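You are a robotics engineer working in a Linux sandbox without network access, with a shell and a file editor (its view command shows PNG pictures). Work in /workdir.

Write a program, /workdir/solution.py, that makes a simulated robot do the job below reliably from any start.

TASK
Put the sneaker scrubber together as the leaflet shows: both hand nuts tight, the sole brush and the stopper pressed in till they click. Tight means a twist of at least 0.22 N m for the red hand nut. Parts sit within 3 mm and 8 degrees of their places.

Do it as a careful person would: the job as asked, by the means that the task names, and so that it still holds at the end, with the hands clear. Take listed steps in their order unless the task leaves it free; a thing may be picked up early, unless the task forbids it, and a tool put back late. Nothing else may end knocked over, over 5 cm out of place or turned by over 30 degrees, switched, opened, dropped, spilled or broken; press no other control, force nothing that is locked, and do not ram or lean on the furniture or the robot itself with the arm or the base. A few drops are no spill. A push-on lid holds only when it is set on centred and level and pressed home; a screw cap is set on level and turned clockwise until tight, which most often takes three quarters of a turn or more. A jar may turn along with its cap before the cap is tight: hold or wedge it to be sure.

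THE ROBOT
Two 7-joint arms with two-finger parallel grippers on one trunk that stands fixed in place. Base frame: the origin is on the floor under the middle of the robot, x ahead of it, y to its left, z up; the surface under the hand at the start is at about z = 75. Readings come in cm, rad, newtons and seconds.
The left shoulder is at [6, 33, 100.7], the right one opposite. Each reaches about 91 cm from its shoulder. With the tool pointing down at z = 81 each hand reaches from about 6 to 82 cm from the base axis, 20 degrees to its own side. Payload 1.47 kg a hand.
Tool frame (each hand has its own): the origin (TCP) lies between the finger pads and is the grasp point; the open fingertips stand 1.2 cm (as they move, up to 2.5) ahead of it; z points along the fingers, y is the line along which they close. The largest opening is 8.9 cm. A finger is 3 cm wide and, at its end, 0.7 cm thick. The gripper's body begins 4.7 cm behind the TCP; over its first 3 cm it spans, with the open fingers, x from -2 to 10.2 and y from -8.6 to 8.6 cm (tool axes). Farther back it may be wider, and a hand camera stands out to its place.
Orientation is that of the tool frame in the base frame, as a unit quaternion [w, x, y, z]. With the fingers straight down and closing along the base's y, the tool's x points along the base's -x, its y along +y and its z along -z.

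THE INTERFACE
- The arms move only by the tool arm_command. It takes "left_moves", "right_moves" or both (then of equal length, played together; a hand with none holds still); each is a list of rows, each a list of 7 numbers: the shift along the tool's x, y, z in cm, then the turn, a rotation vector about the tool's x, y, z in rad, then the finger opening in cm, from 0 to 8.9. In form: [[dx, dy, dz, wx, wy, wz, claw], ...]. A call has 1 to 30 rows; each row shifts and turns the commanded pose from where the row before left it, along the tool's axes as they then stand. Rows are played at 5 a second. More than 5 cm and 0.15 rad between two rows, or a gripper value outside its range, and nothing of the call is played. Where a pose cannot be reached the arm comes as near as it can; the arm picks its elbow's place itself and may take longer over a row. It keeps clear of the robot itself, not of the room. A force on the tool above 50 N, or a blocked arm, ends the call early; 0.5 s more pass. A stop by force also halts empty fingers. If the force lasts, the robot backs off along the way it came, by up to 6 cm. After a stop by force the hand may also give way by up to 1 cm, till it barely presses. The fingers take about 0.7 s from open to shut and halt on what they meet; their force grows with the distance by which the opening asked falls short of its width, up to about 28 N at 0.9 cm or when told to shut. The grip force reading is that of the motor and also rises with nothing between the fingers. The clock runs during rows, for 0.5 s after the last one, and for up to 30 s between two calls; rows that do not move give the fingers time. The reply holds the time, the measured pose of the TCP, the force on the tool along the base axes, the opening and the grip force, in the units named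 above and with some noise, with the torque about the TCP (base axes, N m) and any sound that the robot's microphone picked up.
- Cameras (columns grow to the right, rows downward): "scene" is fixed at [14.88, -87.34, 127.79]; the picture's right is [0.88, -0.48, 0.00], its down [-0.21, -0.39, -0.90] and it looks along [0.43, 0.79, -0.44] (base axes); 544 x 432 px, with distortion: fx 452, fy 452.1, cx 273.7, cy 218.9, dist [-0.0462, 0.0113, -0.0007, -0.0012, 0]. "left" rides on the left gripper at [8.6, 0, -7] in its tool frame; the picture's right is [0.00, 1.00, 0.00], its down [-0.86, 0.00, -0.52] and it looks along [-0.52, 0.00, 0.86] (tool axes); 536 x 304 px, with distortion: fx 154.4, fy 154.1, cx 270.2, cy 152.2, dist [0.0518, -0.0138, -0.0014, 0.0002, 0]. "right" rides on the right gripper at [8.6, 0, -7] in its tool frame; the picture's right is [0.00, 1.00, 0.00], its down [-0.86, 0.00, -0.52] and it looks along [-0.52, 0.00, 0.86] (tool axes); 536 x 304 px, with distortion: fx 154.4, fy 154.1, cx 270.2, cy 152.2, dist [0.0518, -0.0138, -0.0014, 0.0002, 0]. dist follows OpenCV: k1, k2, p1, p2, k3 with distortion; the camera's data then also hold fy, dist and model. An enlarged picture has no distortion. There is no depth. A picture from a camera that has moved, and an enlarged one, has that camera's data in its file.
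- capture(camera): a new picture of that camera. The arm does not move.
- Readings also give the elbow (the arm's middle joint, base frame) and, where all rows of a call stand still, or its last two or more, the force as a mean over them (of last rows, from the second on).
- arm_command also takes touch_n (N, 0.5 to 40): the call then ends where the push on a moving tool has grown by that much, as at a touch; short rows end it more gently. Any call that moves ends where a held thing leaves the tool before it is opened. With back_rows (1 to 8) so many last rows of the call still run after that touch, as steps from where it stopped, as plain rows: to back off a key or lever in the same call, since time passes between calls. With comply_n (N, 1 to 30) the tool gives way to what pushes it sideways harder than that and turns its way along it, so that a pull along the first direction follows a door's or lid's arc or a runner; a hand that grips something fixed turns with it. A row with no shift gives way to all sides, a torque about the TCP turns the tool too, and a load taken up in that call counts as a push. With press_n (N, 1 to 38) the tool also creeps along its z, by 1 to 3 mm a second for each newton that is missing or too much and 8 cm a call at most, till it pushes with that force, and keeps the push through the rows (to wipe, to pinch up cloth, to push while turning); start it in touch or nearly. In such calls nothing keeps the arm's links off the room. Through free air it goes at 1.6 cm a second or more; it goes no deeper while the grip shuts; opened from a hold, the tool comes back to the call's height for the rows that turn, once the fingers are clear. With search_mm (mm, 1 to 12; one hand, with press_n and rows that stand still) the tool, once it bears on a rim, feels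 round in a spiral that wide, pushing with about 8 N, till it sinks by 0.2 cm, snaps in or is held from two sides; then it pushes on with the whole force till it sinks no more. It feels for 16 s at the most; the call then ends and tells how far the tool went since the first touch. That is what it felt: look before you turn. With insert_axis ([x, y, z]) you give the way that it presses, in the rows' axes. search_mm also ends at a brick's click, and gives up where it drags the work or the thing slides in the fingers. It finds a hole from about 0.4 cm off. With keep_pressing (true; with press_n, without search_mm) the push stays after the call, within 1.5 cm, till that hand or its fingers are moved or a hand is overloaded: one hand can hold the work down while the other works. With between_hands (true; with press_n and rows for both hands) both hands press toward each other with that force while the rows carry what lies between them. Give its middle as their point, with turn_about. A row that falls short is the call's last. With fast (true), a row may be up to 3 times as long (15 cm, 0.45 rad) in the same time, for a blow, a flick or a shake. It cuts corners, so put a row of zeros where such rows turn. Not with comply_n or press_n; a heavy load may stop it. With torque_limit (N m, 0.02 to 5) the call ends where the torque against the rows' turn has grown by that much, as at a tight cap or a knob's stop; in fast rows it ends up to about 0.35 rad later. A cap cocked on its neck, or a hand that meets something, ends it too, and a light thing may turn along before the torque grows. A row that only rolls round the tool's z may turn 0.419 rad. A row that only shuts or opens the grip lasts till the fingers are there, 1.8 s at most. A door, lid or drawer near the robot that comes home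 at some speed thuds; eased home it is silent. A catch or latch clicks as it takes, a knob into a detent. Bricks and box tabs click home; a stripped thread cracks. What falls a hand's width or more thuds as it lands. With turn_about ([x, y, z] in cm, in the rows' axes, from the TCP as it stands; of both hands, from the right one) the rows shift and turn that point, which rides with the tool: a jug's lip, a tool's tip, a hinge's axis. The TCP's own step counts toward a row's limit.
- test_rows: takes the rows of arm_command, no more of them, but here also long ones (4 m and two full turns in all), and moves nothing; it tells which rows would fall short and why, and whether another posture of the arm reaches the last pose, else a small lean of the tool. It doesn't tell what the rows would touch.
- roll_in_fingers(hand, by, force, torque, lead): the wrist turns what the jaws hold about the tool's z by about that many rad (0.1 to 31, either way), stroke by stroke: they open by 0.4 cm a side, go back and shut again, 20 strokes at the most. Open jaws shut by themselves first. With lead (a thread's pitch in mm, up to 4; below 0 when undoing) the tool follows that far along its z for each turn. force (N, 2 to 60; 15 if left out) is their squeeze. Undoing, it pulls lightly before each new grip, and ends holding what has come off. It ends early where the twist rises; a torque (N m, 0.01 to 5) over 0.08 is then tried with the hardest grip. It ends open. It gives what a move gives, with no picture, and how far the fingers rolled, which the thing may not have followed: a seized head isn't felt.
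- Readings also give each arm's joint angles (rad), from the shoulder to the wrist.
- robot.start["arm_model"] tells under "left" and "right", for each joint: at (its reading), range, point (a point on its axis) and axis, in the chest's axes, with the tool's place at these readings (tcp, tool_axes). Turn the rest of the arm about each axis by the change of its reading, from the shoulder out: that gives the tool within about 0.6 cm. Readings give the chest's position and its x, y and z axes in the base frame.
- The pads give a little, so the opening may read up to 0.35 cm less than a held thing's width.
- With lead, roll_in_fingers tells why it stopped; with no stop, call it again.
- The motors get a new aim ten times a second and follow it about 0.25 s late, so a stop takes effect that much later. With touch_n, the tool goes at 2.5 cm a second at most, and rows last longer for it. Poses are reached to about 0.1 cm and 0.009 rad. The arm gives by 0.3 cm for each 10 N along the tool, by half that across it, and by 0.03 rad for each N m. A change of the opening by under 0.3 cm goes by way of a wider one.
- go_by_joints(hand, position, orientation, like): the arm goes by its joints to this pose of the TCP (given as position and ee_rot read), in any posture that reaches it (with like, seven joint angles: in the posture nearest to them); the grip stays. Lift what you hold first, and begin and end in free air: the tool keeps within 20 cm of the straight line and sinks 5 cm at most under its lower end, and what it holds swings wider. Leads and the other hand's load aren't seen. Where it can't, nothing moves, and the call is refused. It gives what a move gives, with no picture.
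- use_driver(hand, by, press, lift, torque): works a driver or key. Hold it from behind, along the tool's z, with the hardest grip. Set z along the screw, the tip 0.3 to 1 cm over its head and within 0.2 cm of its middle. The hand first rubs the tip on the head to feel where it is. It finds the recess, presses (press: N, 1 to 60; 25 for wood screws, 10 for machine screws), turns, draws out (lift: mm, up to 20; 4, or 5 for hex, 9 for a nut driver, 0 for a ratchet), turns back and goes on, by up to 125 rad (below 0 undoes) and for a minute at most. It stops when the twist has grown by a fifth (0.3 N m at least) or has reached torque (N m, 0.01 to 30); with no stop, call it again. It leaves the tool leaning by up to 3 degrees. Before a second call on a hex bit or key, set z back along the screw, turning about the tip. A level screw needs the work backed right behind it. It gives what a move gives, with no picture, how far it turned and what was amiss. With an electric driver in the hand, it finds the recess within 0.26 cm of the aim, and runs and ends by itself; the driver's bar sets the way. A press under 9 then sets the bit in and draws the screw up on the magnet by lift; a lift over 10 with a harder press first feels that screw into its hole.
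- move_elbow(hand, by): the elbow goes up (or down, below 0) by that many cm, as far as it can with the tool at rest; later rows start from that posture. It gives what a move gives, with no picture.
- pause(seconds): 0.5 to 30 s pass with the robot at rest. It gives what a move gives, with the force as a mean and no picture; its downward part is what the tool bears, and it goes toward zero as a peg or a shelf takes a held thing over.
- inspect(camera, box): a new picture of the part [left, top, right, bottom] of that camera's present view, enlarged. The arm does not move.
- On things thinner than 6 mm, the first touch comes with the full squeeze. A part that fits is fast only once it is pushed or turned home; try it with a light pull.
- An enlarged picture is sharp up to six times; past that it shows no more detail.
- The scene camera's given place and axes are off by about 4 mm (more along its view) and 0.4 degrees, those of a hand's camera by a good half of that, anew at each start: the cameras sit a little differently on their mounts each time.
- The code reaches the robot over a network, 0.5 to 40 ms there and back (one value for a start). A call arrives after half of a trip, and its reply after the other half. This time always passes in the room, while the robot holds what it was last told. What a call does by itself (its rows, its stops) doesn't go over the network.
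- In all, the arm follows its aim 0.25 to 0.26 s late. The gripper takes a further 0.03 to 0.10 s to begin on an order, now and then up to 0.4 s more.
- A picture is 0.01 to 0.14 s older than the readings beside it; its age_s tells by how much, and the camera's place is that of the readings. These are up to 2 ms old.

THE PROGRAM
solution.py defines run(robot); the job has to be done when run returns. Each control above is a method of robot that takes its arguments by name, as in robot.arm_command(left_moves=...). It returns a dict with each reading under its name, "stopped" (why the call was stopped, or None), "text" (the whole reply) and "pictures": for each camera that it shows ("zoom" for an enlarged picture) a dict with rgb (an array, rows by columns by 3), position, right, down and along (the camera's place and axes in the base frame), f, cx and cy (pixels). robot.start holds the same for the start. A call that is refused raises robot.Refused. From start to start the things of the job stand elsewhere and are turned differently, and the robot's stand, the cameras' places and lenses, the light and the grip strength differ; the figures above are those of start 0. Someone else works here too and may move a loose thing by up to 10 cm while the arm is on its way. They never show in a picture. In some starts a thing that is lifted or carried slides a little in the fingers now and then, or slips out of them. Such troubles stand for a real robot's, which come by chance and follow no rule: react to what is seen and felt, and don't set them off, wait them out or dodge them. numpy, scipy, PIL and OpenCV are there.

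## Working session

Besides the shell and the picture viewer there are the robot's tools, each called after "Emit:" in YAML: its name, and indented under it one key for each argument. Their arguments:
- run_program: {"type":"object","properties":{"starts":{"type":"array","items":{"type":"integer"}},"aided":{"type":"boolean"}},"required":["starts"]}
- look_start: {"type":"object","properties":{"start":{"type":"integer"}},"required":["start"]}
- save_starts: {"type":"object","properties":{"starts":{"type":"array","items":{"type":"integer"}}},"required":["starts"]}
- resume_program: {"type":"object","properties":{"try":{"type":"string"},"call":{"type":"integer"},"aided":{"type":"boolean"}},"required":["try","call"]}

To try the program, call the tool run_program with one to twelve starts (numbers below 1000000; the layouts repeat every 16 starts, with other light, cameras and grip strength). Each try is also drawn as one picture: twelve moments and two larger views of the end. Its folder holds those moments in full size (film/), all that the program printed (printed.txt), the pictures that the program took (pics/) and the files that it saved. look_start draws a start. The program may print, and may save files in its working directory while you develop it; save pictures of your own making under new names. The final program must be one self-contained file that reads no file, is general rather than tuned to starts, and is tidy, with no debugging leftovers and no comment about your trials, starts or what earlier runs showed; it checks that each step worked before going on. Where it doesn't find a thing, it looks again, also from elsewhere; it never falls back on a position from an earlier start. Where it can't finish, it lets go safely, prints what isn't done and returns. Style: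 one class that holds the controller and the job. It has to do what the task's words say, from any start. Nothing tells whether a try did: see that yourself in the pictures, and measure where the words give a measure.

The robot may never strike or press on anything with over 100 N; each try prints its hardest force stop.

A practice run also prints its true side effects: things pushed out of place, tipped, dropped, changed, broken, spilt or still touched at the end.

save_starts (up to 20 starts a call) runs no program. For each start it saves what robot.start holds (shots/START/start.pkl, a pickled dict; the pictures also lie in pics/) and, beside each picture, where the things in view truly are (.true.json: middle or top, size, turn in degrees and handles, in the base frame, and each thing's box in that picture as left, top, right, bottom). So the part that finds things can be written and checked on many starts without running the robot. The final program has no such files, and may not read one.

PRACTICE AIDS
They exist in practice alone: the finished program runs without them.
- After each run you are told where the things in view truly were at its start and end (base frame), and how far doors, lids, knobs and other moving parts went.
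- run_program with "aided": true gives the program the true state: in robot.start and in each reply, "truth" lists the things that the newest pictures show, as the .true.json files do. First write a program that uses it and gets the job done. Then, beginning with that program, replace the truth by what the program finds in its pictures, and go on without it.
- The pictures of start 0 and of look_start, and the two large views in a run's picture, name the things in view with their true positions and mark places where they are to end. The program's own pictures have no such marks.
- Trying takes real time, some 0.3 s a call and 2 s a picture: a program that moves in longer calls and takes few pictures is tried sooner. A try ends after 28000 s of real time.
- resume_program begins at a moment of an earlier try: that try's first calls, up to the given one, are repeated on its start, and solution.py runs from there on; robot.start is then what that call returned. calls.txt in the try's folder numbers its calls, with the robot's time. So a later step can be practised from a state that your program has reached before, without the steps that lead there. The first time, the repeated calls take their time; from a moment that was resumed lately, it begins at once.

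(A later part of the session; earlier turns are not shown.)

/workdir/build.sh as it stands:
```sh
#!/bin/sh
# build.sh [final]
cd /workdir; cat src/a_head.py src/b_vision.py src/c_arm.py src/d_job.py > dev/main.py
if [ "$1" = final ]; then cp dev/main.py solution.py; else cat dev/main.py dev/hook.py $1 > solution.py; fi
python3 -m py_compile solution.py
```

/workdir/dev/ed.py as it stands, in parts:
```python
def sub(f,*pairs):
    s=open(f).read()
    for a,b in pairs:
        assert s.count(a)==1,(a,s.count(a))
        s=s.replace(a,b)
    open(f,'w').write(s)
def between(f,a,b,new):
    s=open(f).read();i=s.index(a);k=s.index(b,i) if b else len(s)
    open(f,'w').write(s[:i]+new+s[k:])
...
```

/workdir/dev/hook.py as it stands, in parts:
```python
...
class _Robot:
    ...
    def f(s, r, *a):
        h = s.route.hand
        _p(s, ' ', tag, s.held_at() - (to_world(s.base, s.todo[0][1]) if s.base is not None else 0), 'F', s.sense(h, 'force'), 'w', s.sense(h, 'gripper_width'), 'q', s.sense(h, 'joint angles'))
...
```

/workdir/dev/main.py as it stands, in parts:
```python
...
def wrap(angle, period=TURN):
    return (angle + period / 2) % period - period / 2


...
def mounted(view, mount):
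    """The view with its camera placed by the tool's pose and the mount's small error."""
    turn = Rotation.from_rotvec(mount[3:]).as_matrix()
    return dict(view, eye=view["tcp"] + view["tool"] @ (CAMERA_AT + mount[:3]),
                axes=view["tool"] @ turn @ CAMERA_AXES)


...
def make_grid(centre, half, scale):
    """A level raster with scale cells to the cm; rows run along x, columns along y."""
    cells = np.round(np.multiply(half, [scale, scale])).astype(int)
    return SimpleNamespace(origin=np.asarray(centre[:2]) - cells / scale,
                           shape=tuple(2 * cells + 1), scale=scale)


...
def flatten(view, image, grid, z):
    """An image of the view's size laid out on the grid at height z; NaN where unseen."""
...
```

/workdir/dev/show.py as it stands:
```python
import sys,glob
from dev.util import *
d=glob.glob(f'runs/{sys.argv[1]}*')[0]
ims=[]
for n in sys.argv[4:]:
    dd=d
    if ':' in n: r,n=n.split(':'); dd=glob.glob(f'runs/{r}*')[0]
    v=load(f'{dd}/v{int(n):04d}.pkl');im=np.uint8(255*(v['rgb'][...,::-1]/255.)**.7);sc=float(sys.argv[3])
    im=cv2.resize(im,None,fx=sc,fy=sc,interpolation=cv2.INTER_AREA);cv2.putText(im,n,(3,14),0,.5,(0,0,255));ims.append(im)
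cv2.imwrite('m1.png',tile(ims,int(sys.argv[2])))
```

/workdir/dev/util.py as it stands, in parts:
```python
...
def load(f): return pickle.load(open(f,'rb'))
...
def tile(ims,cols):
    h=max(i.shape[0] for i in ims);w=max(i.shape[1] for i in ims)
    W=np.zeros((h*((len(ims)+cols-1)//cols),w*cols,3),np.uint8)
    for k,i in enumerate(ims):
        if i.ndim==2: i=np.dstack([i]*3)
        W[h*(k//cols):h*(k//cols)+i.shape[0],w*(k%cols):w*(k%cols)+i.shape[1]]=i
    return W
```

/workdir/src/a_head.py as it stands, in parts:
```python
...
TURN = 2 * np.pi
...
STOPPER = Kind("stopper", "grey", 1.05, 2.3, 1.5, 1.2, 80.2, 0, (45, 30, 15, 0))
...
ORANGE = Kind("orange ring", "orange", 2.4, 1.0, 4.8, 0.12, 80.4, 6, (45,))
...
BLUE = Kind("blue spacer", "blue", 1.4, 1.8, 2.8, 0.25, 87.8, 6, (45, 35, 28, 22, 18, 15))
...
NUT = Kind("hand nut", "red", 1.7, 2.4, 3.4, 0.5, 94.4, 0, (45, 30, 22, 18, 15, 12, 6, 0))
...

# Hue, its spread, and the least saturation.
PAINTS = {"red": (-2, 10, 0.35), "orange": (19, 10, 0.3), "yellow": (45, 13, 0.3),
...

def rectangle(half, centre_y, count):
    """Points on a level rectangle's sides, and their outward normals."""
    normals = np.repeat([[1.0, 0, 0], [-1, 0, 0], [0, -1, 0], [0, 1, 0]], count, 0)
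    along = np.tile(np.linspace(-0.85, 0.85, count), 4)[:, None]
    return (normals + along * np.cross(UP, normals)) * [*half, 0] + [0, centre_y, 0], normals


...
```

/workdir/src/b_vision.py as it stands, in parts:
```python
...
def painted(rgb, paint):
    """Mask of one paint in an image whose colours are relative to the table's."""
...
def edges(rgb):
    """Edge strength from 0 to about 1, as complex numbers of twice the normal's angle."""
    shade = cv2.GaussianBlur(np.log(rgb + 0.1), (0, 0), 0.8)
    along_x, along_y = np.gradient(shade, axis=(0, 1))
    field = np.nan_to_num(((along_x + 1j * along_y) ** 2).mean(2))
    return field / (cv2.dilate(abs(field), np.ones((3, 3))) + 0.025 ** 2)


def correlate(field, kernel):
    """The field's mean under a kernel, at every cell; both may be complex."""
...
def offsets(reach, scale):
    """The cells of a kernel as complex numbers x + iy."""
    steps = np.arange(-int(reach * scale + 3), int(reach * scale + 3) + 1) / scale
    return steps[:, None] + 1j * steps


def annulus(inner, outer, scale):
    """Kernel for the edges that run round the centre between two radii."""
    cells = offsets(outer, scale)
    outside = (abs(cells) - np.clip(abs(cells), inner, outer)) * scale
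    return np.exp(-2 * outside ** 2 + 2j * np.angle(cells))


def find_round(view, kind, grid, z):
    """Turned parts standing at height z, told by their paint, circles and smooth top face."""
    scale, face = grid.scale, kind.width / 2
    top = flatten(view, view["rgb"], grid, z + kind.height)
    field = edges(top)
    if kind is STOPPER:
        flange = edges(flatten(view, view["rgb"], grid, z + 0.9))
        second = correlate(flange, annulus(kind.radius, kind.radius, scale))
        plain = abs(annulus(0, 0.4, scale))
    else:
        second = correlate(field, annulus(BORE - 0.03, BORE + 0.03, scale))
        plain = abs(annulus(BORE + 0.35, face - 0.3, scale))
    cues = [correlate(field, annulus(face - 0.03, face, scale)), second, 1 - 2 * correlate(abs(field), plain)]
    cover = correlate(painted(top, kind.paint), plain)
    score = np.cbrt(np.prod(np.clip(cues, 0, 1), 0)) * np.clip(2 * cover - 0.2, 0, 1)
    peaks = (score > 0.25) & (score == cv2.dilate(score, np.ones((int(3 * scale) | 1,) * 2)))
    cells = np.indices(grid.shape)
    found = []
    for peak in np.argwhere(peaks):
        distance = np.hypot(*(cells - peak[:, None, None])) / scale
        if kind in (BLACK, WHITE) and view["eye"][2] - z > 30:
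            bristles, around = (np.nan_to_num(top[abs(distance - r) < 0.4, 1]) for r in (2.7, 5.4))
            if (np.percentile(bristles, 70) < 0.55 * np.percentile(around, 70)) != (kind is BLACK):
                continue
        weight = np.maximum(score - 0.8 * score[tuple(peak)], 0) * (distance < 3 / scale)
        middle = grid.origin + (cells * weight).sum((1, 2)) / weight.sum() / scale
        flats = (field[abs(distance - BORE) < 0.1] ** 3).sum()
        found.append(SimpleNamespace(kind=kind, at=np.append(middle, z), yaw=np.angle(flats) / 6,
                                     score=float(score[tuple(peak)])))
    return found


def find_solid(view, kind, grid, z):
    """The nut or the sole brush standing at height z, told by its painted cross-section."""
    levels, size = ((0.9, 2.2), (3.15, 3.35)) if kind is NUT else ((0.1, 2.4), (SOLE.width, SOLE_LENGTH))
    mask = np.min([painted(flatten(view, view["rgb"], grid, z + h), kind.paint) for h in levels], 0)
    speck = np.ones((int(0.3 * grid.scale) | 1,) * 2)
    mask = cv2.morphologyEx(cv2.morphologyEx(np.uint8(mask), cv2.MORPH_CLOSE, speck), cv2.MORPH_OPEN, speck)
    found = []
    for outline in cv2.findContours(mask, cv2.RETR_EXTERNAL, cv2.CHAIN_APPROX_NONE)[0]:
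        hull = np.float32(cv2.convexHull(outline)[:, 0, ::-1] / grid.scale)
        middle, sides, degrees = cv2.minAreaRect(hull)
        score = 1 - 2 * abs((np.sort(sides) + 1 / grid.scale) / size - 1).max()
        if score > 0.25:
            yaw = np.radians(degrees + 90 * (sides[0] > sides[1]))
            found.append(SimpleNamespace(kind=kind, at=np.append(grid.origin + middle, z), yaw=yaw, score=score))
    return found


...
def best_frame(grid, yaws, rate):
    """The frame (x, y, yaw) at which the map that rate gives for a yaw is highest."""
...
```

```bash
cd /workdir; sed -i "s/glob.glob(f'runs\/{r}\*')\[0\]/sorted(glob.glob(f'runs\/{r}*'))[0]/; s/glob.glob(f'runs\/{sys.argv\[1\]}\*')\[0\]/sorted(glob.glob(f'runs\/{sys.argv[1]}*'))[0]/" dev/show.py; python3 -m dev.show 019_start0 4 0.7 337 341 329 019_start1:313 019_start1:321 019_start1:325 019_start1:327 019_start2:312 019_start2:316 019_start4:296 019_start4:300 019_start7:300 019_start7:304 019_start10:292 019_start10:296 019_start10:300; cp m1.png m2.png;  python3 -m dev.show 019_start0 3 1 56 019_start1:56 019_start2:56 019_start4:56 019_start7:55 019_start10:55
```

```text
(no output)
```

View /workdir/m2.png

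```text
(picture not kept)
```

View /workdir/m1.png

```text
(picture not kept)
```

```bash
cd /workdir; cat > dev/z1.py <<'E'
from dev.util import *
import dev.main as M
def view(r,n):
    v=load(f'runs/{r}/v{n:04d}.pkl'); v['rgb']=np.float32(v['rgb']/v['white']); return M.mounted(v,v['mounts'][v['hand']])
def ground(v,u,w,z):
    d=v['axes']@np.array([(u-v['cx'])/v['f'],(w-v['cy'])/v['f'],1]); return v['eye']+d*(z-v['eye'][2])/d[2]
def crop(v,p,half=2.5,s=60):
    g=M.make_grid(p,(half,half),s); im=np.uint8(np.clip(np.nan_to_num(M.flatten(v,v['rgb'],g,p[2]))*150,0,255))[...,::-1].copy()
    for k in range(int(2*half)+1):
        for j in range(int(2*half)+1): cv2.circle(im,(k*s,j*s),1,(0,255,255))
    return im
if __name__=='__main__':
    ims=[]
    for r,n,u,w in (('0',56,315,189),('1',56,811-536,216),('2',56,1351-1072,212),('4',56,215,449-306),('7',55,707-536,486-306),('10',55,1323-1072,485-306)):
        v=view('019_start'+r,n); p=ground(v,u,w,76); print(r,p,v['eye']); ims.append(crop(v,p))
    for r,n,c in (('0',337,[48.4,26.6,76.7]),('1',325,[79,-23.5,76.7]),('4',300,[34.9,33.2,76.7]),('10',300,[70.5,-45.2,76.4])):
        ims.append(crop(view('019_start'+r,n),np.array(c)))
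    cv2.imwrite('m1.png',tile(ims,5))
E
python3 -m dev.z1
```

```text
0 [ 46.765 -33.416  76.   ] [ 50.006 -28.814 116.846]
1 [56.938 -2.453 76.   ] [ 62.796  -1.522 116.9  ]
2 [56.156 -8.22  76.   ] [ 62.027  -6.822 117.092]
4 [43.929 -9.924 76.   ] [ 42.817 -14.647 116.93 ]
7 [38.739  5.581 76.   ] [ 41.43   -3.869 117.3  ]
10 [53.283 -4.488 76.   ] [ 55.732  -6.034 117.227]
```

View /workdir/m1.png

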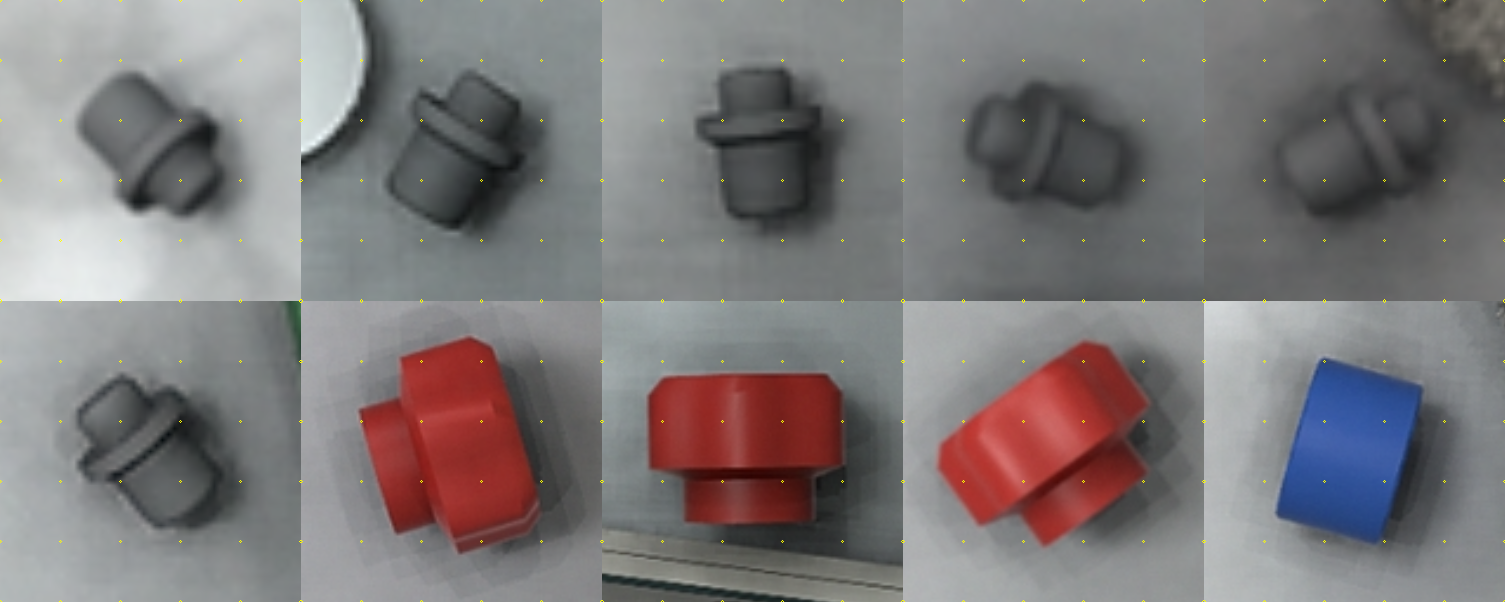

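```bash
cd /workdir; rm -rf src_018; cp -r src src_018; cat dev/ed.py; python3 - <<'E'
from dev.ed import *
sub('src/a_head.py',("""# Hue, its spread""","""# Parts that can come to lie on their sides: the cylinders (radius, from, to) that they are made of.
PROFILES = {STOPPER: ((0.6, 0, 0.8), (1.05, 0.8, 1.1), (0.75, 1.1, 2.3)), BLUE: ((1.4, 0, 1.8),),
            ORANGE: ((2.4, 0, 1.0),), NUT: ((1.1, 0, 0.8), (1.65, 0.8, 2.4))}
UPRIGHT, LYING, INVERTED = range(3)

# Hue, its spread"""),
("""def rectangle(half""","""def lean(kind):
    \"\"\"How far the axis of a part on its side is out of the upright.\"\"\"
    return np.radians(100 if kind is STOPPER else 90)


def rectangle(half"""))
V='src/b_vision.py'
sub(V,("""def find_round(view""","""def peaks(score, least, scale):
    \"\"\"The cells at which a map is highest within 1.5 cm.\"\"\"
    return np.argwhere((score > least) & (score == cv2.dilate(score, np.ones((int(3 * scale) | 1,) * 2))))


def silhouette(kind, yaw, sight, scale):
    \"\"\"Kernel that covers a part on its side, as seen along sight.\"\"\"
    mask = np.zeros(offsets(1.5 * kind.radius + 0.6, scale).shape, np.uint8)
    axes = Rotation.from_euler("yz", [lean(kind), yaw]).as_matrix()
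    rim = np.exp(1j * np.arange(24) * TURN / 24)
    for radius, *ends in PROFILES[kind]:
        points = np.array([[p.real, p.imag, end - kind.height / 2] for p in radius * rim for end in ends]) @ axes.T
        cells = (points - points[:, 2:] * sight / sight[2])[:, 1::-1] * scale + len(mask) // 2
        cv2.fillConvexPoly(mask, cv2.convexHull(np.int32(16 * cells)), 255, cv2.LINE_8, 4)
    return cv2.GaussianBlur(mask / 255, (0, 0), 0.5 + 0.03 * scale)


def find_round(view"""),
("""    peaks = (score > 0.25) & (score == cv2.dilate(score, np.ones((int(3 * scale) | 1,) * 2)))
""",""),
("for peak in np.argwhere(peaks):","for peak in peaks(score, 0.25, scale):"),
("""        found.append(SimpleNamespace(kind=kind, at=np.append(middle, z), yaw=np.angle(flats) / 6,
                                     score=float(score[tuple(peak)])))""","""        found.append(Part(kind, np.append(middle, z), np.angle(flats) / 6, UPRIGHT, score[tuple(peak)]))"""),
("""            found.append(SimpleNamespace(kind=kind, at=np.append(grid.origin + middle, z), yaw=yaw, score=score))
    return found
""","""            at = np.append(grid.origin + middle, z)
            inverted = kind is NUT and shows_collar(view, at, grid.scale) > 0.25
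            found.append(Part(kind, at, yaw, INVERTED if inverted else UPRIGHT, score))
    return found


def shows_collar(view, at, scale):
    \"\"\"Whether a nut shows the two circles of its underside.\"\"\"
    field = edges(flatten(view, view["rgb"], make_grid(at, NUT.radius, scale), at[2] + NUT.height))
    return np.minimum(*(correlate(field, annulus(r - 0.03, r + 0.03, scale)) for r in (0.42, 1.1))).max()


def find_lying(view, kind, grid, z):
    \"\"\"Parts on their sides at height z, told by their outline; the yaw is where the top points.\"\"\"
    scale, level = grid.scale, z + kind.radius
    rgb = flatten(view, view["rgb"], grid, level)
    tone = -np.log(np.nan_to_num(rgb[..., 1], nan=1.0) + 0.1) if kind.paint == "grey" else painted(rgb, kind.paint)
    near, far = (cv2.GaussianBlur(tone, (0, 0), spread * kind.radius * scale) for spread in (0.5, 1.5))
    found = []
    for peak in peaks(near - far, 0.05, scale):
        middle = np.append(grid.origin + peak / scale, level)
        patch = make_grid(middle, 1.5 * kind.radius + 1, scale)
        rgb = flatten(view, view["rgb"], patch, level)
        field, paint = edges(rgb), painted(rgb, kind.paint)

        def rate(yaw):
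            shape = silhouette(kind, yaw, middle - view["eye"], scale)
            along_x, along_y = np.gradient(shape)
            return correlate(field, (along_x + 1j * along_y) ** 2) * correlate(paint, shape)

        score, frame = best_frame(patch, np.radians(np.arange(0, 360, 6)), rate)
        found.append(Part(kind, np.append(frame[:2], z), frame[2], LYING, score))
    return found
"""))
sub('src/a_head.py',("UPRIGHT, LYING, INVERTED = range(3)\n","""
# A part as seen: at is the middle of its footprint, and rest is how it lies.
Part = namedtuple("Part", "kind at yaw rest score")
UPRIGHT, LYING, INVERTED = range(3)
"""))
E
./build.sh; cat > dev/z2.py <<'E'
from dev.z1 import *
import glob,time
from multiprocessing import Pool
ST={'0':[46.8,-33.4],'1':[56.9,-2.4],'2':[56.1,-8.2],'4':[43.9,-9.9],'7':[38.7,5.6],'10':[53.3,-4.5]}
def job(f):
    r=f.split('/')[1];n=int(f[-8:-4])
    v=load(f)
    if v['base'] is None or v['eye'][2]<105: return []
    d=v['axes']@np.array([(268-v['cx'])/v['f'],(152-v['cy'])/v['f'],1]); c=v['eye']+d*(75-v['eye'][2])/d[2]
    if np.hypot(*d[:2])>0.3*abs(d[2]): return []
    v=view(r,n); half=np.array([140,250])*(v['eye'][2]-75)/v['f']; out=[]
    for kind in M.PROFILES:
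        scale=min(40,v['f']/np.linalg.norm(v['eye']-c)); g=M.make_grid(c,half+2,scale); t=time.time()
        for p in M.find_lying(v,kind,g,75.):
            if kind is M.STOPPER: true=r[:3]=='019' and n>54 and np.linalg.norm(p.at[:2]-ST[r[9:]])<1
            else: true=any(kind.name.split()[-1] in t['name'] and kind.name.split()[0] in t['name'] and abs(t['tilt']-90)<5 and np.linalg.norm(p.at[:2]-t['centre'][:2])<1 for t in v['truth'])
            out.append((kind.name,bool(true),round(p.score,2),r,n,p.at[:2].round(1).tolist(),round(np.degrees(p.yaw)),round(scale)))
    for p in M.find_solid(v,M.NUT,g,75.):
        tt=[t['tilt'] for t in v['truth'] if 'nut' in t['name'] and np.linalg.norm(p.at[:2]-t['centre'][:2])<1.5]
        if tt: out.append(('collar',tt[0]>170,round(float(M.shows_collar(v,p.at,scale)),2),r,n,tt,round(p.score,2),round(scale)))
    return out
if __name__=='__main__':
    cv2.setNumThreads(1)
    fs=sorted(glob.glob('runs/019*/v*.pkl'))
    with Pool() as P: R=sum(P.map(job,fs,1),[])
    pickle.dump(R,open('/tmp/z2.pkl','wb'))
    for k in sorted({r[0] for r in R}):
        T=sorted(r for r in R if r[0]==k and r[1]);F=sorted(r for r in R if r[0]==k and not r[1])
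        print(k,len(T),len(F),np.percentile([r[2] for r in T],[0,10,25,50,90]) if T else '')
        for r in T[:6]+F[-8:]: print('  ',r[1:])
E
nproc; time OMP_NUM_THREADS=1 timeout 560 python3 -m dev.z2
```

```text
def sub(f,*pairs):
    s=open(f).read()
    for a,b in pairs:
        assert s.count(a)==1,(a,s.count(a))
        s=s.replace(a,b)
    open(f,'w').write(s)
def between(f,a,b,new):
    s=open(f).read();i=s.index(a);k=s.index(b,i) if b else len(s)
    open(f,'w').write(s[:i]+new+s[k:])
J='src/d_job.py'
2
blue spacer 24 153 [0.01  0.167 0.393 0.43  0.49 ]
   (True, 0.01, '019_start4', 290, [71.4, -1.2], 90, 10)
   (True, 0.1, '019_start1', 224, [54.6, 17.5], 0, 10)
   (True, 0.14, '019_start10', 277, [70.6, -45.3], 72, 10)
   (True, 0.23, '019_start7', 295, [60.8, -7.0], 156, 10)
   (True, 0.36, '019_start4', 292, [71.4, -1.2], 6, 10)
   (True, 0.37, '019_start10', 302, [70.5, -45.3], 72, 24)
   (False, 0.45, '019_start0', 264, [44.8, -3.1], 132, 10)
   (False, 0.46, '019_start0', 84, [45.0, -5.5], 144, 10)
   (False, 0.47, '019_start2', 84, [37.3, 19.5], 138, 10)
   (False, 0.48, '019_start0', 70, [45.0, -5.4], 150, 10)
   (False, 0.48, '019_start4', 207, [60.2, -44.5], 108, 10)
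   (False, 0.49, '019_start0', 292, [44.6, -2.9], 132, 10)
   (False, 0.49, '019_start2', 70, [37.2, 19.6], 138, 10)
   (False, 0.52, '019_start0', 56, [44.9, -5.9], 96, 10)
collar 21 53 [0.17 0.38 0.43 0.5  0.58]
   (True, 0.17, '019_start4', 207, [180], np.float64(0.42), 10)
   (True, 0.32, '019_start7', 297, [180], np.float64(0.79), 10)
   (True, 0.38, '019_start10', 153, [180], np.float64(0.91), 17)
   (True, 0.38, '019_start10', 277, [180], np.float64(0.98), 10)
   (True, 0.42, '019_start7', 293, [180], np.float64(0.9), 10)
   (True, 0.43, '019_start10', 163, [180], np.float64(0.96), 10)
   (False, 0.2, '019_start0', 222, [90], np.float64(0.75), 10)
   (False, 0.2, '019_start1', 224, [90], np.float64(0.63), 10)
   (False, 0.2, '019_start1', 308, [90], np.float64(0.56), 10)
   (False, 0.21, '019_start0', 309, [90], np.float64(0.63), 10)
   (False, 0.21, '019_start4', 98, [90], np.float64(0.66), 10)
   (False, 0.22, '019_start1', 98, [90], np.float64(0.63), 10)
   (False, 0.22, '019_start4', 247, [90], np.float64(0.72), 10)
   (False, 0.24, '019_start4', 281, [90], np.float64(0.65), 10)
hand nut 18 166 [0.32  0.327 0.352 0.375 0.453]
   (True, 0.32, '019_start0', 222, [48.6, 26.5], 108, 10)
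   (True, 0.32, '019_start0', 313, [48.4, 26.6], 108, 10)
   (True, 0.33, '019_start0', 250, [48.4, 26.8], 282, 10)
   (True, 0.35, '019_start1', 224, [79.3, -23.6], 180, 10)
   (True, 0.35, '019_start1', 308, [79.1, -23.6], 186, 10)
   (True, 0.36, '019_start1', 98, [79.2, -23.6], 180, 10)
   (False, 0.41, '019_start1', 224, [62.9, 9.8], 276, 10)
   (False, 0.41, '019_start10', 55, [51.1, -28.5], 246, 10)
   (False, 0.43, '019_start7', 293, [62.9, -13.7], 114, 10)
   (False, 0.44, '019_start7', 141, [48.8, 4.7], 144, 10)
   (False, 0.45, '019_start4', 70, [42.7, 11.9], 312, 10)
   (False, 0.46, '019_start0', 70, [46.6, 7.2], 336, 10)
   (False, 0.46, '019_start7', 127, [62.9, -13.9], 240, 10)
   (False, 0.47, '019_start0', 84, [46.7, 7.2], 282, 10)
orange ring 6 182 [0.49  0.49  0.49  0.515 0.575]
   (True, 0.49, '019_start7', 278, [64.8, 15.4], 12, 10)
   (True, 0.49, '019_start7', 280, [64.8, 15.4], 12, 10)
   (True, 0.49, '019_start7', 282, [64.8, 15.3], 6, 10)
   (True, 0.54, '019_start7', 295, [64.6, 15.4], 12, 10)
   (True, 0.56, '019_start7', 293, [64.7, 15.5], 6, 10)
   (True, 0.59, '019_start7', 300, [64.6, 15.3], 12, 24)
   (False, 0.37, '019_start4', 98, [32.5, -12.3], 78, 10)
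   (False, 0.38, '019_start7', 155, [32.5, -13.7], 132, 10)
   (False, 0.39, '019_start1', 300, [52.5, -16.9], 108, 10)
   (False, 0.39, '019_start2', 168, [50.4, -52.2], 90, 10)
   (False, 0.41, '019_start1', 140, [54.9, -15.4], 66, 10)
   (False, 0.42, '019_start1', 112, [55.1, -15.5], 66, 10)
   (False, 0.46, '019_start2', 126, [55.2, 7.0], 108, 10)
   (False, 0.49, '019_start2', 98, [55.3, 6.8], 114, 10)
stopper 68 6458 [0.09  0.287 0.33  0.37  0.433]
   (True, 0.09, '019_start0', 198, [46.6, -34.3], 186, 17)
   (True, 0.11, '019_start2', 238, [55.4, -7.7], 234, 24)
   (True, 0.15, '019_start1', 60, [56.2, -2.4], 60, 17)
   (True, 0.17, '019_start1', 224, [56.3, -2.5], 264, 10)
   (True, 0.17, '019_start1', 327, [56.1, -2.6], 66, 24)
   (True, 0.22, '019_start1', 210, [56.9, -1.4], 240, 10)
   (False, 0.35, '019_start4', 290, [49.8, 2.7], 96, 10)
   (False, 0.36, '019_start1', 98, [62.1, 0.7], 126, 10)
   (False, 0.36, '019_start2', 248, [62.3, -6.5], 48, 10)
   (False, 0.36, '019_start7', 113, [36.9, 10.8], 114, 10)
   (False, 0.36, '019_start7', 155, [43.9, -7.0], 66, 10)
   (False, 0.37, '019_start0', 140, [64.1, -3.1], 132, 10)
   (False, 0.37, '019_start2', 309, [63.5, -50.1], 186, 10)
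   (False, 0.39, '019_start4', 84, [58.6, -50.3], 186, 10)
real	8m26.286s
user	16m42.181s
sys	0m1.414s
```

```bash
cd /workdir; cat > dev/z3.py <<'E'
from dev.z2 import *
def job(a):
    (r,n),cands=a; v=view(r,n); out=[]
    for c in cands:
        kind=[k for k in M.KINDS if k.name==c[0]][0]; mid=np.array([*c[5],75+kind.radius]); scale=min(20,v['f']/np.linalg.norm(v['eye']-mid))
        g=M.make_grid(mid,1.5*kind.radius+1.6,scale); rgb=M.flatten(v,v['rgb'],g,mid[2])
        if np.isnan(rgb).mean()>0.15: continue
        paint=M.painted(rgb,kind.paint); field=M.edges(rgb)
        tone=np.float32(-np.log(np.nan_to_num(rgb[...,1],nan=np.nanmedian(rgb[...,1]))+.1)) if kind is M.STOPPER else paint
        if kind is M.STOPPER: tone=np.maximum(tone,np.median(tone))
        best=[]
        for yaw in np.radians(np.arange(0,360,10)):
            sh=np.float32(M.silhouette(kind,yaw,mid-v['eye'],scale)); ncc=cv2.matchTemplate(tone,sh,cv2.TM_CCOEFF_NORMED); h=len(sh)//2
            gx,gy=np.gradient(sh); e=M.correlate(field,(gx+1j*gy)**2)[h:-h,h:-h]
            i=np.unravel_index((ncc+e).argmax(),e.shape); best.append((ncc[i]+e[i],ncc[i],e[i],np.degrees(yaw),ncc.max()))
        b=max(best); L=M.lean; M.lean=lambda k:0
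        up=cv2.matchTemplate(tone,np.float32(M.silhouette(kind,0,mid-v['eye'],scale)),cv2.TM_CCOEFF_NORMED).max(); M.lean=L
        m=len(tone)//2;k=int(.4*scale)
        out.append((c[0],c[1],*np.round([b[0],b[1],b[2],up,b[3],max(best,key=lambda b:b[4])[3],tone[m-k:m+k,m-k:m+k].mean()-np.median(tone),paint[m-k:m+k,m-k:m+k].mean()],2).tolist(),r[9:],n,c[5],c[7]))
    return out
if __name__=='__main__':
    cv2.setNumThreads(1)
    D={}
    for c in load('/tmp/z2.pkl'):
        if c[0]!='collar' and (c[1] or c[2]>0.22): D.setdefault((c[3],c[4]),[]).append(c)
    with Pool() as P: R=sum(P.map(job,D.items(),1),[])
    pickle.dump(R,open('/tmp/z3.pkl','wb'))
    for k in sorted({r[0] for r in R}):
        T=sorted(r for r in R if r[0]==k and r[1]);F=sorted(r for r in R if r[0]==k and not r[1] and r[3]>r[5])
        print(k,len(T),len(F),np.percentile([r[2] for r in T],[0,10,25,50,90]) if T else '', np.percentile([r[3]-r[5] for r in T],[0,10,25,50,90]))
        for r in T[:8]+F[-8:]: print('  ',r[1:])
E
time OMP_NUM_THREADS=1 timeout 560 python3 -m dev.z3
```

```text
blue spacer 18 2 [1.39  1.404 1.422 1.46  1.513] [0.05  0.06  0.085 0.105 0.123]
   (True, 1.39, 0.96, 0.43, 0.85, 250.0, 70.0, 1.0, 1.0, '10', 300, [70.5, -45.3], 24)
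   (True, 1.39, 0.96, 0.43, 0.86, 180.0, 0.0, 1.0, 1.0, '4', 292, [71.4, -1.2], 10)
   (True, 1.41, 0.92, 0.49, 0.86, 300.0, 120.0, 1.0, 1.0, '1', 140, [61.1, 11.0], 10)
   (True, 1.42, 0.96, 0.47, 0.86, 270.0, 90.0, 1.0, 1.0, '1', 210, [54.0, 17.5], 10)
   (True, 1.42, 0.97, 0.45, 0.86, 250.0, 70.0, 1.0, 1.0, '10', 135, [70.5, -45.2], 10)
   (True, 1.43, 0.93, 0.49, 0.85, 260.0, 70.0, 1.0, 1.0, '10', 287, [70.6, -45.2], 10)
   (True, 1.44, 0.96, 0.48, 0.81, 180.0, 0.0, 1.0, 1.0, '7', 278, [60.4, -7.3], 10)
   (True, 1.46, 0.96, 0.49, 0.86, 270.0, 90.0, 1.0, 1.0, '1', 182, [54.0, 17.6], 10)
   (False, 1.29, 0.9, 0.4, 0.86, 290.0, 110.0, 0.48, 0.48, '1', 102, [55.2, 8.6], 24)
   (False, 1.37, 0.91, 0.46, 0.89, 260.0, 0.0, 1.0, 1.0, '7', 293, [47.2, -26.9], 10)
hand nut 15 9 [1.29  1.308 1.345 1.38  1.446] [0.06  0.064 0.08  0.1   0.12 ]
   (True, 1.29, 0.92, 0.37, 0.85, 110.0, 100.0, 1.0, 1.0, '0', 313, [48.4, 26.6], 10)
   (True, 1.3, 0.95, 0.35, 0.88, 110.0, 110.0, 1.0, 1.0, '0', 222, [48.6, 26.5], 10)
   (True, 1.32, 0.94, 0.39, 0.82, 180.0, 180.0, 1.0, 1.0, '1', 308, [79.1, -23.6], 10)
   (True, 1.33, 0.96, 0.37, 0.86, 220.0, 220.0, 1.0, 1.0, '4', 300, [34.9, 33.2], 24)
   (True, 1.36, 0.91, 0.45, 0.85, 180.0, 180.0, 1.0, 1.0, '1', 154, [79.2, -23.4], 10)
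   (True, 1.36, 0.95, 0.41, 0.83, 210.0, 210.0, 1.0, 1.0, '4', 98, [34.9, 33.3], 10)
   (True, 1.37, 0.94, 0.43, 0.88, 180.0, 180.0, 1.0, 1.0, '1', 98, [79.2, -23.6], 10)
   (True, 1.38, 0.97, 0.42, 0.87, 110.0, 110.0, 1.0, 1.0, '0', 240, [48.4, 26.6], 18)
   (False, 1.34, 0.94, 0.41, 0.92, 70.0, 20.0, 1.0, 1.0, '2', 56, [54.8, -19.4], 10)
   (False, 1.35, 0.93, 0.42, 0.92, 60.0, 230.0, 1.0, 1.0, '10', 93, [53.9, -34.8], 10)
   (False, 1.36, 0.91, 0.45, 0.89, 110.0, 60.0, 1.0, 1.0, '10', 267, [53.9, -34.7], 10)
   (False, 1.37, 0.92, 0.46, 0.89, 50.0, 0.0, 1.0, 1.0, '7', 295, [63.0, -13.6], 10)
   (False, 1.37, 0.95, 0.43, 0.93, 40.0, 40.0, 1.0, 1.0, '10', 55, [51.1, -28.5], 10)
   (False, 1.42, 0.93, 0.48, 0.91, 110.0, 300.0, 1.0, 1.0, '7', 293, [62.9, -13.7], 10)
   (False, 1.44, 0.95, 0.5, 0.94, 100.0, 330.0, 1.0, 1.0, '0', 70, [46.6, 7.2], 10)
   (False, 1.46, 0.94, 0.52, 0.92, 60.0, 290.0, 1.0, 1.0, '7', 127, [62.9, -13.9], 10)
orange ring 6 2 [1.46  1.47  1.49  1.525 1.575] [0.29  0.31  0.345 0.405 0.465]
   (True, 1.46, 0.95, 0.51, 0.66, 190.0, 10.0, 1.0, 1.0, '7', 282, [64.8, 15.3], 10)
   (True, 1.48, 0.96, 0.51, 0.54, 190.0, 10.0, 1.0, 1.0, '7', 280, [64.8, 15.4], 10)
   (True, 1.52, 0.98, 0.54, 0.59, 190.0, 10.0, 1.0, 1.0, '7', 295, [64.6, 15.4], 10)
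   (True, 1.53, 0.97, 0.57, 0.52, 190.0, 10.0, 1.0, 1.0, '7', 278, [64.8, 15.4], 10)
   (True, 1.56, 0.97, 0.59, 0.64, 190.0, 10.0, 1.0, 1.0, '7', 293, [64.7, 15.5], 10)
   (True, 1.59, 0.97, 0.62, 0.49, 190.0, 10.0, 1.0, 1.0, '7', 300, [64.6, 15.3], 24)
   (False, 1.09, 0.81, 0.28, 0.68, 180.0, 0.0, 0.73, 0.73, '0', 60, [43.7, -15.8], 17)
   (False, 1.17, 0.86, 0.32, 0.62, 180.0, 0.0, 1.0, 1.0, '0', 74, [44.1, -16.2], 17)
stopper 59 620 [0.59  0.858 0.99  1.16  1.306] [-0.05 -0.03 -0.01  0.01  0.03]
   (True, 0.59, 0.33, 0.26, 0.36, 340.0, 140.0, 0.22, 1.0, '1', 224, [56.3, -2.5], 10)
   (True, 0.68, 0.42, 0.26, 0.46, 120.0, 60.0, 0.22, 1.0, '1', 196, [56.9, -2.5], 10)
   (True, 0.69, 0.42, 0.28, 0.4, 120.0, 300.0, 0.41, 1.0, '1', 224, [57.2, -2.1], 10)
   (True, 0.73, 0.45, 0.28, 0.46, 110.0, 50.0, 0.25, 1.0, '1', 277, [57.1, -2.0], 10)
   (True, 0.82, 0.5, 0.31, 0.53, 330.0, 170.0, 0.37, 1.0, '1', 242, [56.9, -2.2], 24)
   (True, 0.85, 0.51, 0.34, 0.5, 330.0, 160.0, 0.35, 1.0, '1', 306, [56.8, -2.3], 10)
   (True, 0.86, 0.58, 0.28, 0.6, 80.0, 100.0, 0.24, 1.0, '7', 99, [38.8, 5.8], 10)
   (True, 0.91, 0.6, 0.31, 0.58, 120.0, 130.0, 0.41, 1.0, '1', 140, [56.7, -2.9], 10)
   (False, 1.02, 0.73, 0.28, 0.69, 180.0, 180.0, 0.46, 1.0, '1', 293, [63.3, 34.9], 10)
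   (False, 1.02, 0.73, 0.29, 0.71, 350.0, 0.0, 0.43, 1.0, '4', 151, [57.0, -50.4], 10)
   (False, 1.02, 0.74, 0.28, 0.67, 180.0, 10.0, 0.37, 1.0, '1', 210, [63.2, 35.5], 10)
   (False, 1.04, 0.66, 0.38, 0.65, 190.0, 190.0, 1.01, 1.0, '2', 309, [63.5, -50.1], 10)
   (False, 1.04, 0.75, 0.29, 0.74, 80.0, 290.0, 0.44, 1.0, '4', 261, [45.7, -10.3], 10)
   (False, 1.04, 0.75, 0.3, 0.68, 280.0, 270.0, 0.49, 1.0, '7', 280, [65.3, 18.1], 10)
   (False, 1.13, 0.77, 0.35, 0.72, 180.0, 180.0, 1.2, 0.75, '1', 293, [54.0, 18.9], 10)
   (False, 1.28, 0.87, 0.41, 0.85, 240.0, 240.0, 1.32, 0.67, '7', 278, [60.7, -5.7], 10)
real	0m41.507s
user	1m21.364s
sys	0m0.191s
```

```bash
cd /workdir; python3 - <<'E'
from dev.ed import *
V='src/b_vision.py'
between(V,"def silhouette(","def find_round(",'''def silhouettes(kind, tipped, yaw, sight, scale):
    """Kernels that cover the cylinders of a part tipped towards yaw, as seen along sight."""
    axes = Rotation.from_euler("yz", [tipped, yaw]).as_matrix()
    rim, masks = np.exp(1j * np.arange(24) * TURN / 24), []
    for radius, *ends in PROFILES[kind]:
        mask = np.zeros(offsets(1.5 * kind.radius + 0.4, scale).shape, np.float32)
        points = np.array([[p.real, p.imag, end - kind.height / 2] for p in radius * rim for end in ends]) @ axes.T
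        cells = (points - points[:, 2:] * sight / sight[2])[:, 1::-1] * scale + len(mask) // 2
        cv2.fillConvexPoly(mask, cv2.convexHull(np.int32(16 * cells)), 1, cv2.LINE_8, 4)
        masks.append(cv2.GaussianBlur(mask, (0, 0), 0.4 + 0.03 * scale))
    return np.array(masks)


''')
E
./build.sh; cat > dev/z4.py <<'E'
from dev.z2 import *
YAW={'0':220,'1':330,'2':5,'4':70,'7':300,'10':37}
def job(a):
    (r,n),cands=a; v=view(r,n); out=[]
    for c in cands:
        kind=M.STOPPER; mid=np.array([*c[5],75+kind.radius]); scale=min(20,v['f']/np.linalg.norm(v['eye']-mid))
        g=M.make_grid(mid,1.5*kind.radius+1.4,scale); rgb=M.flatten(v,v['rgb'],g,mid[2])
        if np.isnan(rgb).mean()>0.15: continue
        paint=M.painted(rgb,kind.paint); field=M.edges(rgb)
        tone=np.float32(-np.log(np.nan_to_num(rgb[...,1],nan=np.nanmedian(rgb[...,1]))+.1))
        tone=np.clip(tone-np.median(tone),0,.3)*paint
        best=[]
        for yaw in np.radians(np.arange(0,360,10)):
            sh=M.silhouettes(kind,M.lean(kind),yaw,mid-v['eye'],scale); ncc=cv2.matchTemplate(tone,sh.max(0),cv2.TM_CCOEFF_NORMED); h=sh.shape[1]//2
            gx,gy=np.gradient(sh,axis=(1,2)); e=M.correlate(field,((gx+1j*gy)**2).sum(0))[h:-h,h:-h]
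            s=np.sqrt(np.clip(ncc,0,1)*np.clip(e,0,1))
            i=np.unravel_index(s.argmax(),e.shape); best.append((s[i],ncc[i],e[i],np.degrees(yaw)))
        b=max(best); o=max(x for x in best if abs(M.wrap(x[3]-b[3],360))>60)
        out.append((c[0],c[1],*np.round([b[0],b[1],b[2],b[0]-o[0],M.wrap(b[3]-YAW[r[9:]],360)],2).tolist(),r[9:],n,c[5],c[7]))
    return out
if __name__=='__main__':
    cv2.setNumThreads(1)
    D={}
    for c in load('/tmp/z2.pkl'):
        if c[0]=='stopper' and (c[1] or c[2]>0.22): D.setdefault((c[3],c[4]),[]).append(c)
    with Pool() as P: R=sum(P.map(job,D.items(),1),[])
    T=sorted(r for r in R if r[1]);F=sorted(r for r in R if not r[1])
    for r in T[:30]+T[30::4]+F[-14:]: print(*r[1:])
E
time OMP_NUM_THREADS=1 timeout 560 python3 -m dev.z4
```

```text
True 0.3 0.41 0.22 0.03 10.0 1 224 [56.3, -2.5] 10
True 0.32 0.38 0.27 0.01 -90.0 1 224 [57.2, -2.1] 10
True 0.32 0.41 0.25 0.02 -10.0 1 196 [56.9, -2.5] 10
True 0.33 0.4 0.27 0.05 -10.0 1 277 [57.1, -2.0] 10
True 0.35 0.52 0.23 0.01 10.0 7 55 [38.8, 5.6] 10
True 0.36 0.49 0.27 0.02 -90.0 7 113 [38.7, 5.5] 10
True 0.36 0.57 0.23 0.01 150.0 7 291 [38.7, 5.8] 10
True 0.36 0.58 0.23 0.03 -70.0 1 182 [57.1, -1.8] 10
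True 0.37 0.55 0.25 0.06 0.0 1 306 [56.8, -2.3] 10
True 0.37 0.56 0.25 0.02 90.0 1 98 [57.3, -2.9] 10
True 0.37 0.56 0.25 0.03 -90.0 1 140 [56.7, -2.9] 10
True 0.37 0.59 0.23 0.02 150.0 7 70 [38.7, 5.4] 10
True 0.38 0.56 0.26 0.01 20.0 7 85 [38.7, 5.4] 10
True 0.38 0.57 0.25 0.05 -80.0 1 112 [57.2, -2.1] 10
True 0.38 0.57 0.26 0.01 160.0 7 99 [38.8, 5.8] 10
True 0.38 0.62 0.23 0.02 -30.0 1 238 [56.9, -2.0] 10
True 0.39 0.49 0.31 0.04 0.0 1 242 [56.9, -2.2] 24
True 0.39 0.66 0.22 0.0 -10.0 1 84 [57.0, -2.3] 10
True 0.4 0.64 0.24 0.02 -170.0 1 74 [56.8, -2.3] 17
True 0.4 0.71 0.22 0.03 0.0 1 70 [56.8, -2.3] 10
True 0.4 0.71 0.23 0.01 0.0 4 207 [44.1, -10.1] 10
True 0.42 0.68 0.26 0.03 -30.0 7 197 [38.7, 5.7] 10
True 0.43 0.68 0.27 0.04 0.0 1 56 [57.3, -2.2] 10
True 0.43 0.71 0.26 0.04 0.0 7 212 [38.6, 5.6] 18
True 0.43 0.73 0.25 0.0 -75.0 2 84 [56.1, -7.9] 10
True 0.43 0.75 0.24 0.03 0.0 7 222 [38.8, 5.8] 10
True 0.44 0.68 0.29 0.02 0.0 4 179 [43.9, -10.2] 10
True 0.46 0.72 0.29 0.01 13.0 10 149 [53.9, -5.1] 10
True 0.46 0.8 0.27 0.04 0.0 0 316 [46.8, -33.4] 10
True 0.47 0.76 0.28 0.06 13.0 10 121 [53.9, -4.8] 10
True 0.47 0.79 0.29 0.04 -5.0 2 154 [56.1, -8.0] 10
True 0.48 0.73 0.32 0.06 5.0 2 126 [56.3, -8.1] 10
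True 0.49 0.76 0.31 0.08 5.0 2 168 [56.0, -8.0] 10
True 0.49 0.8 0.31 0.09 0.0 4 151 [44.0, -10.2] 10
True 0.5 0.81 0.31 0.09 -5.0 2 248 [56.0, -8.0] 10
True 0.5 0.87 0.29 0.07 10.0 0 56 [46.8, -33.3] 10
True 0.52 0.82 0.33 0.1 13.0 10 205 [53.9, -5.1] 10
True 0.53 0.85 0.33 0.08 10.0 0 70 [46.8, -33.2] 10
False 0.38 0.66 0.21 0.01 120.0 1 293 [63.3, 34.9] 10
False 0.38 0.68 0.21 0.01 -180.0 4 151 [57.0, -50.4] 10
False 0.38 0.68 0.21 0.05 -140.0 4 233 [47.4, -24.5] 10
False 0.38 0.69 0.2 0.03 20.0 4 207 [54.6, -5.6] 10
False 0.38 0.75 0.2 0.02 30.0 1 238 [60.2, 38.6] 10
False 0.39 0.54 0.28 0.01 -165.0 2 309 [63.5, -50.1] 10
False 0.39 0.69 0.22 0.07 150.0 1 154 [67.7, -7.5] 10
False 0.39 0.71 0.22 0.03 -120.0 7 280 [65.3, 18.1] 10
False 0.4 0.72 0.23 0.07 170.0 7 287 [47.4, -15.1] 10
False 0.41 0.53 0.31 0.01 -20.0 7 278 [60.7, -5.7] 10
False 0.41 0.7 0.23 0.02 10.0 4 261 [45.7, -10.3] 10
False 0.41 0.71 0.24 0.09 90.0 7 155 [48.6, -36.9] 10
False 0.42 0.57 0.3 0.04 -180.0 4 84 [58.6, -50.3] 10
False 0.42 0.62 0.28 0.03 110.0 4 288 [45.8, -10.0] 10
real	0m41.750s
user	1m15.078s
sys	0m0.285s
```

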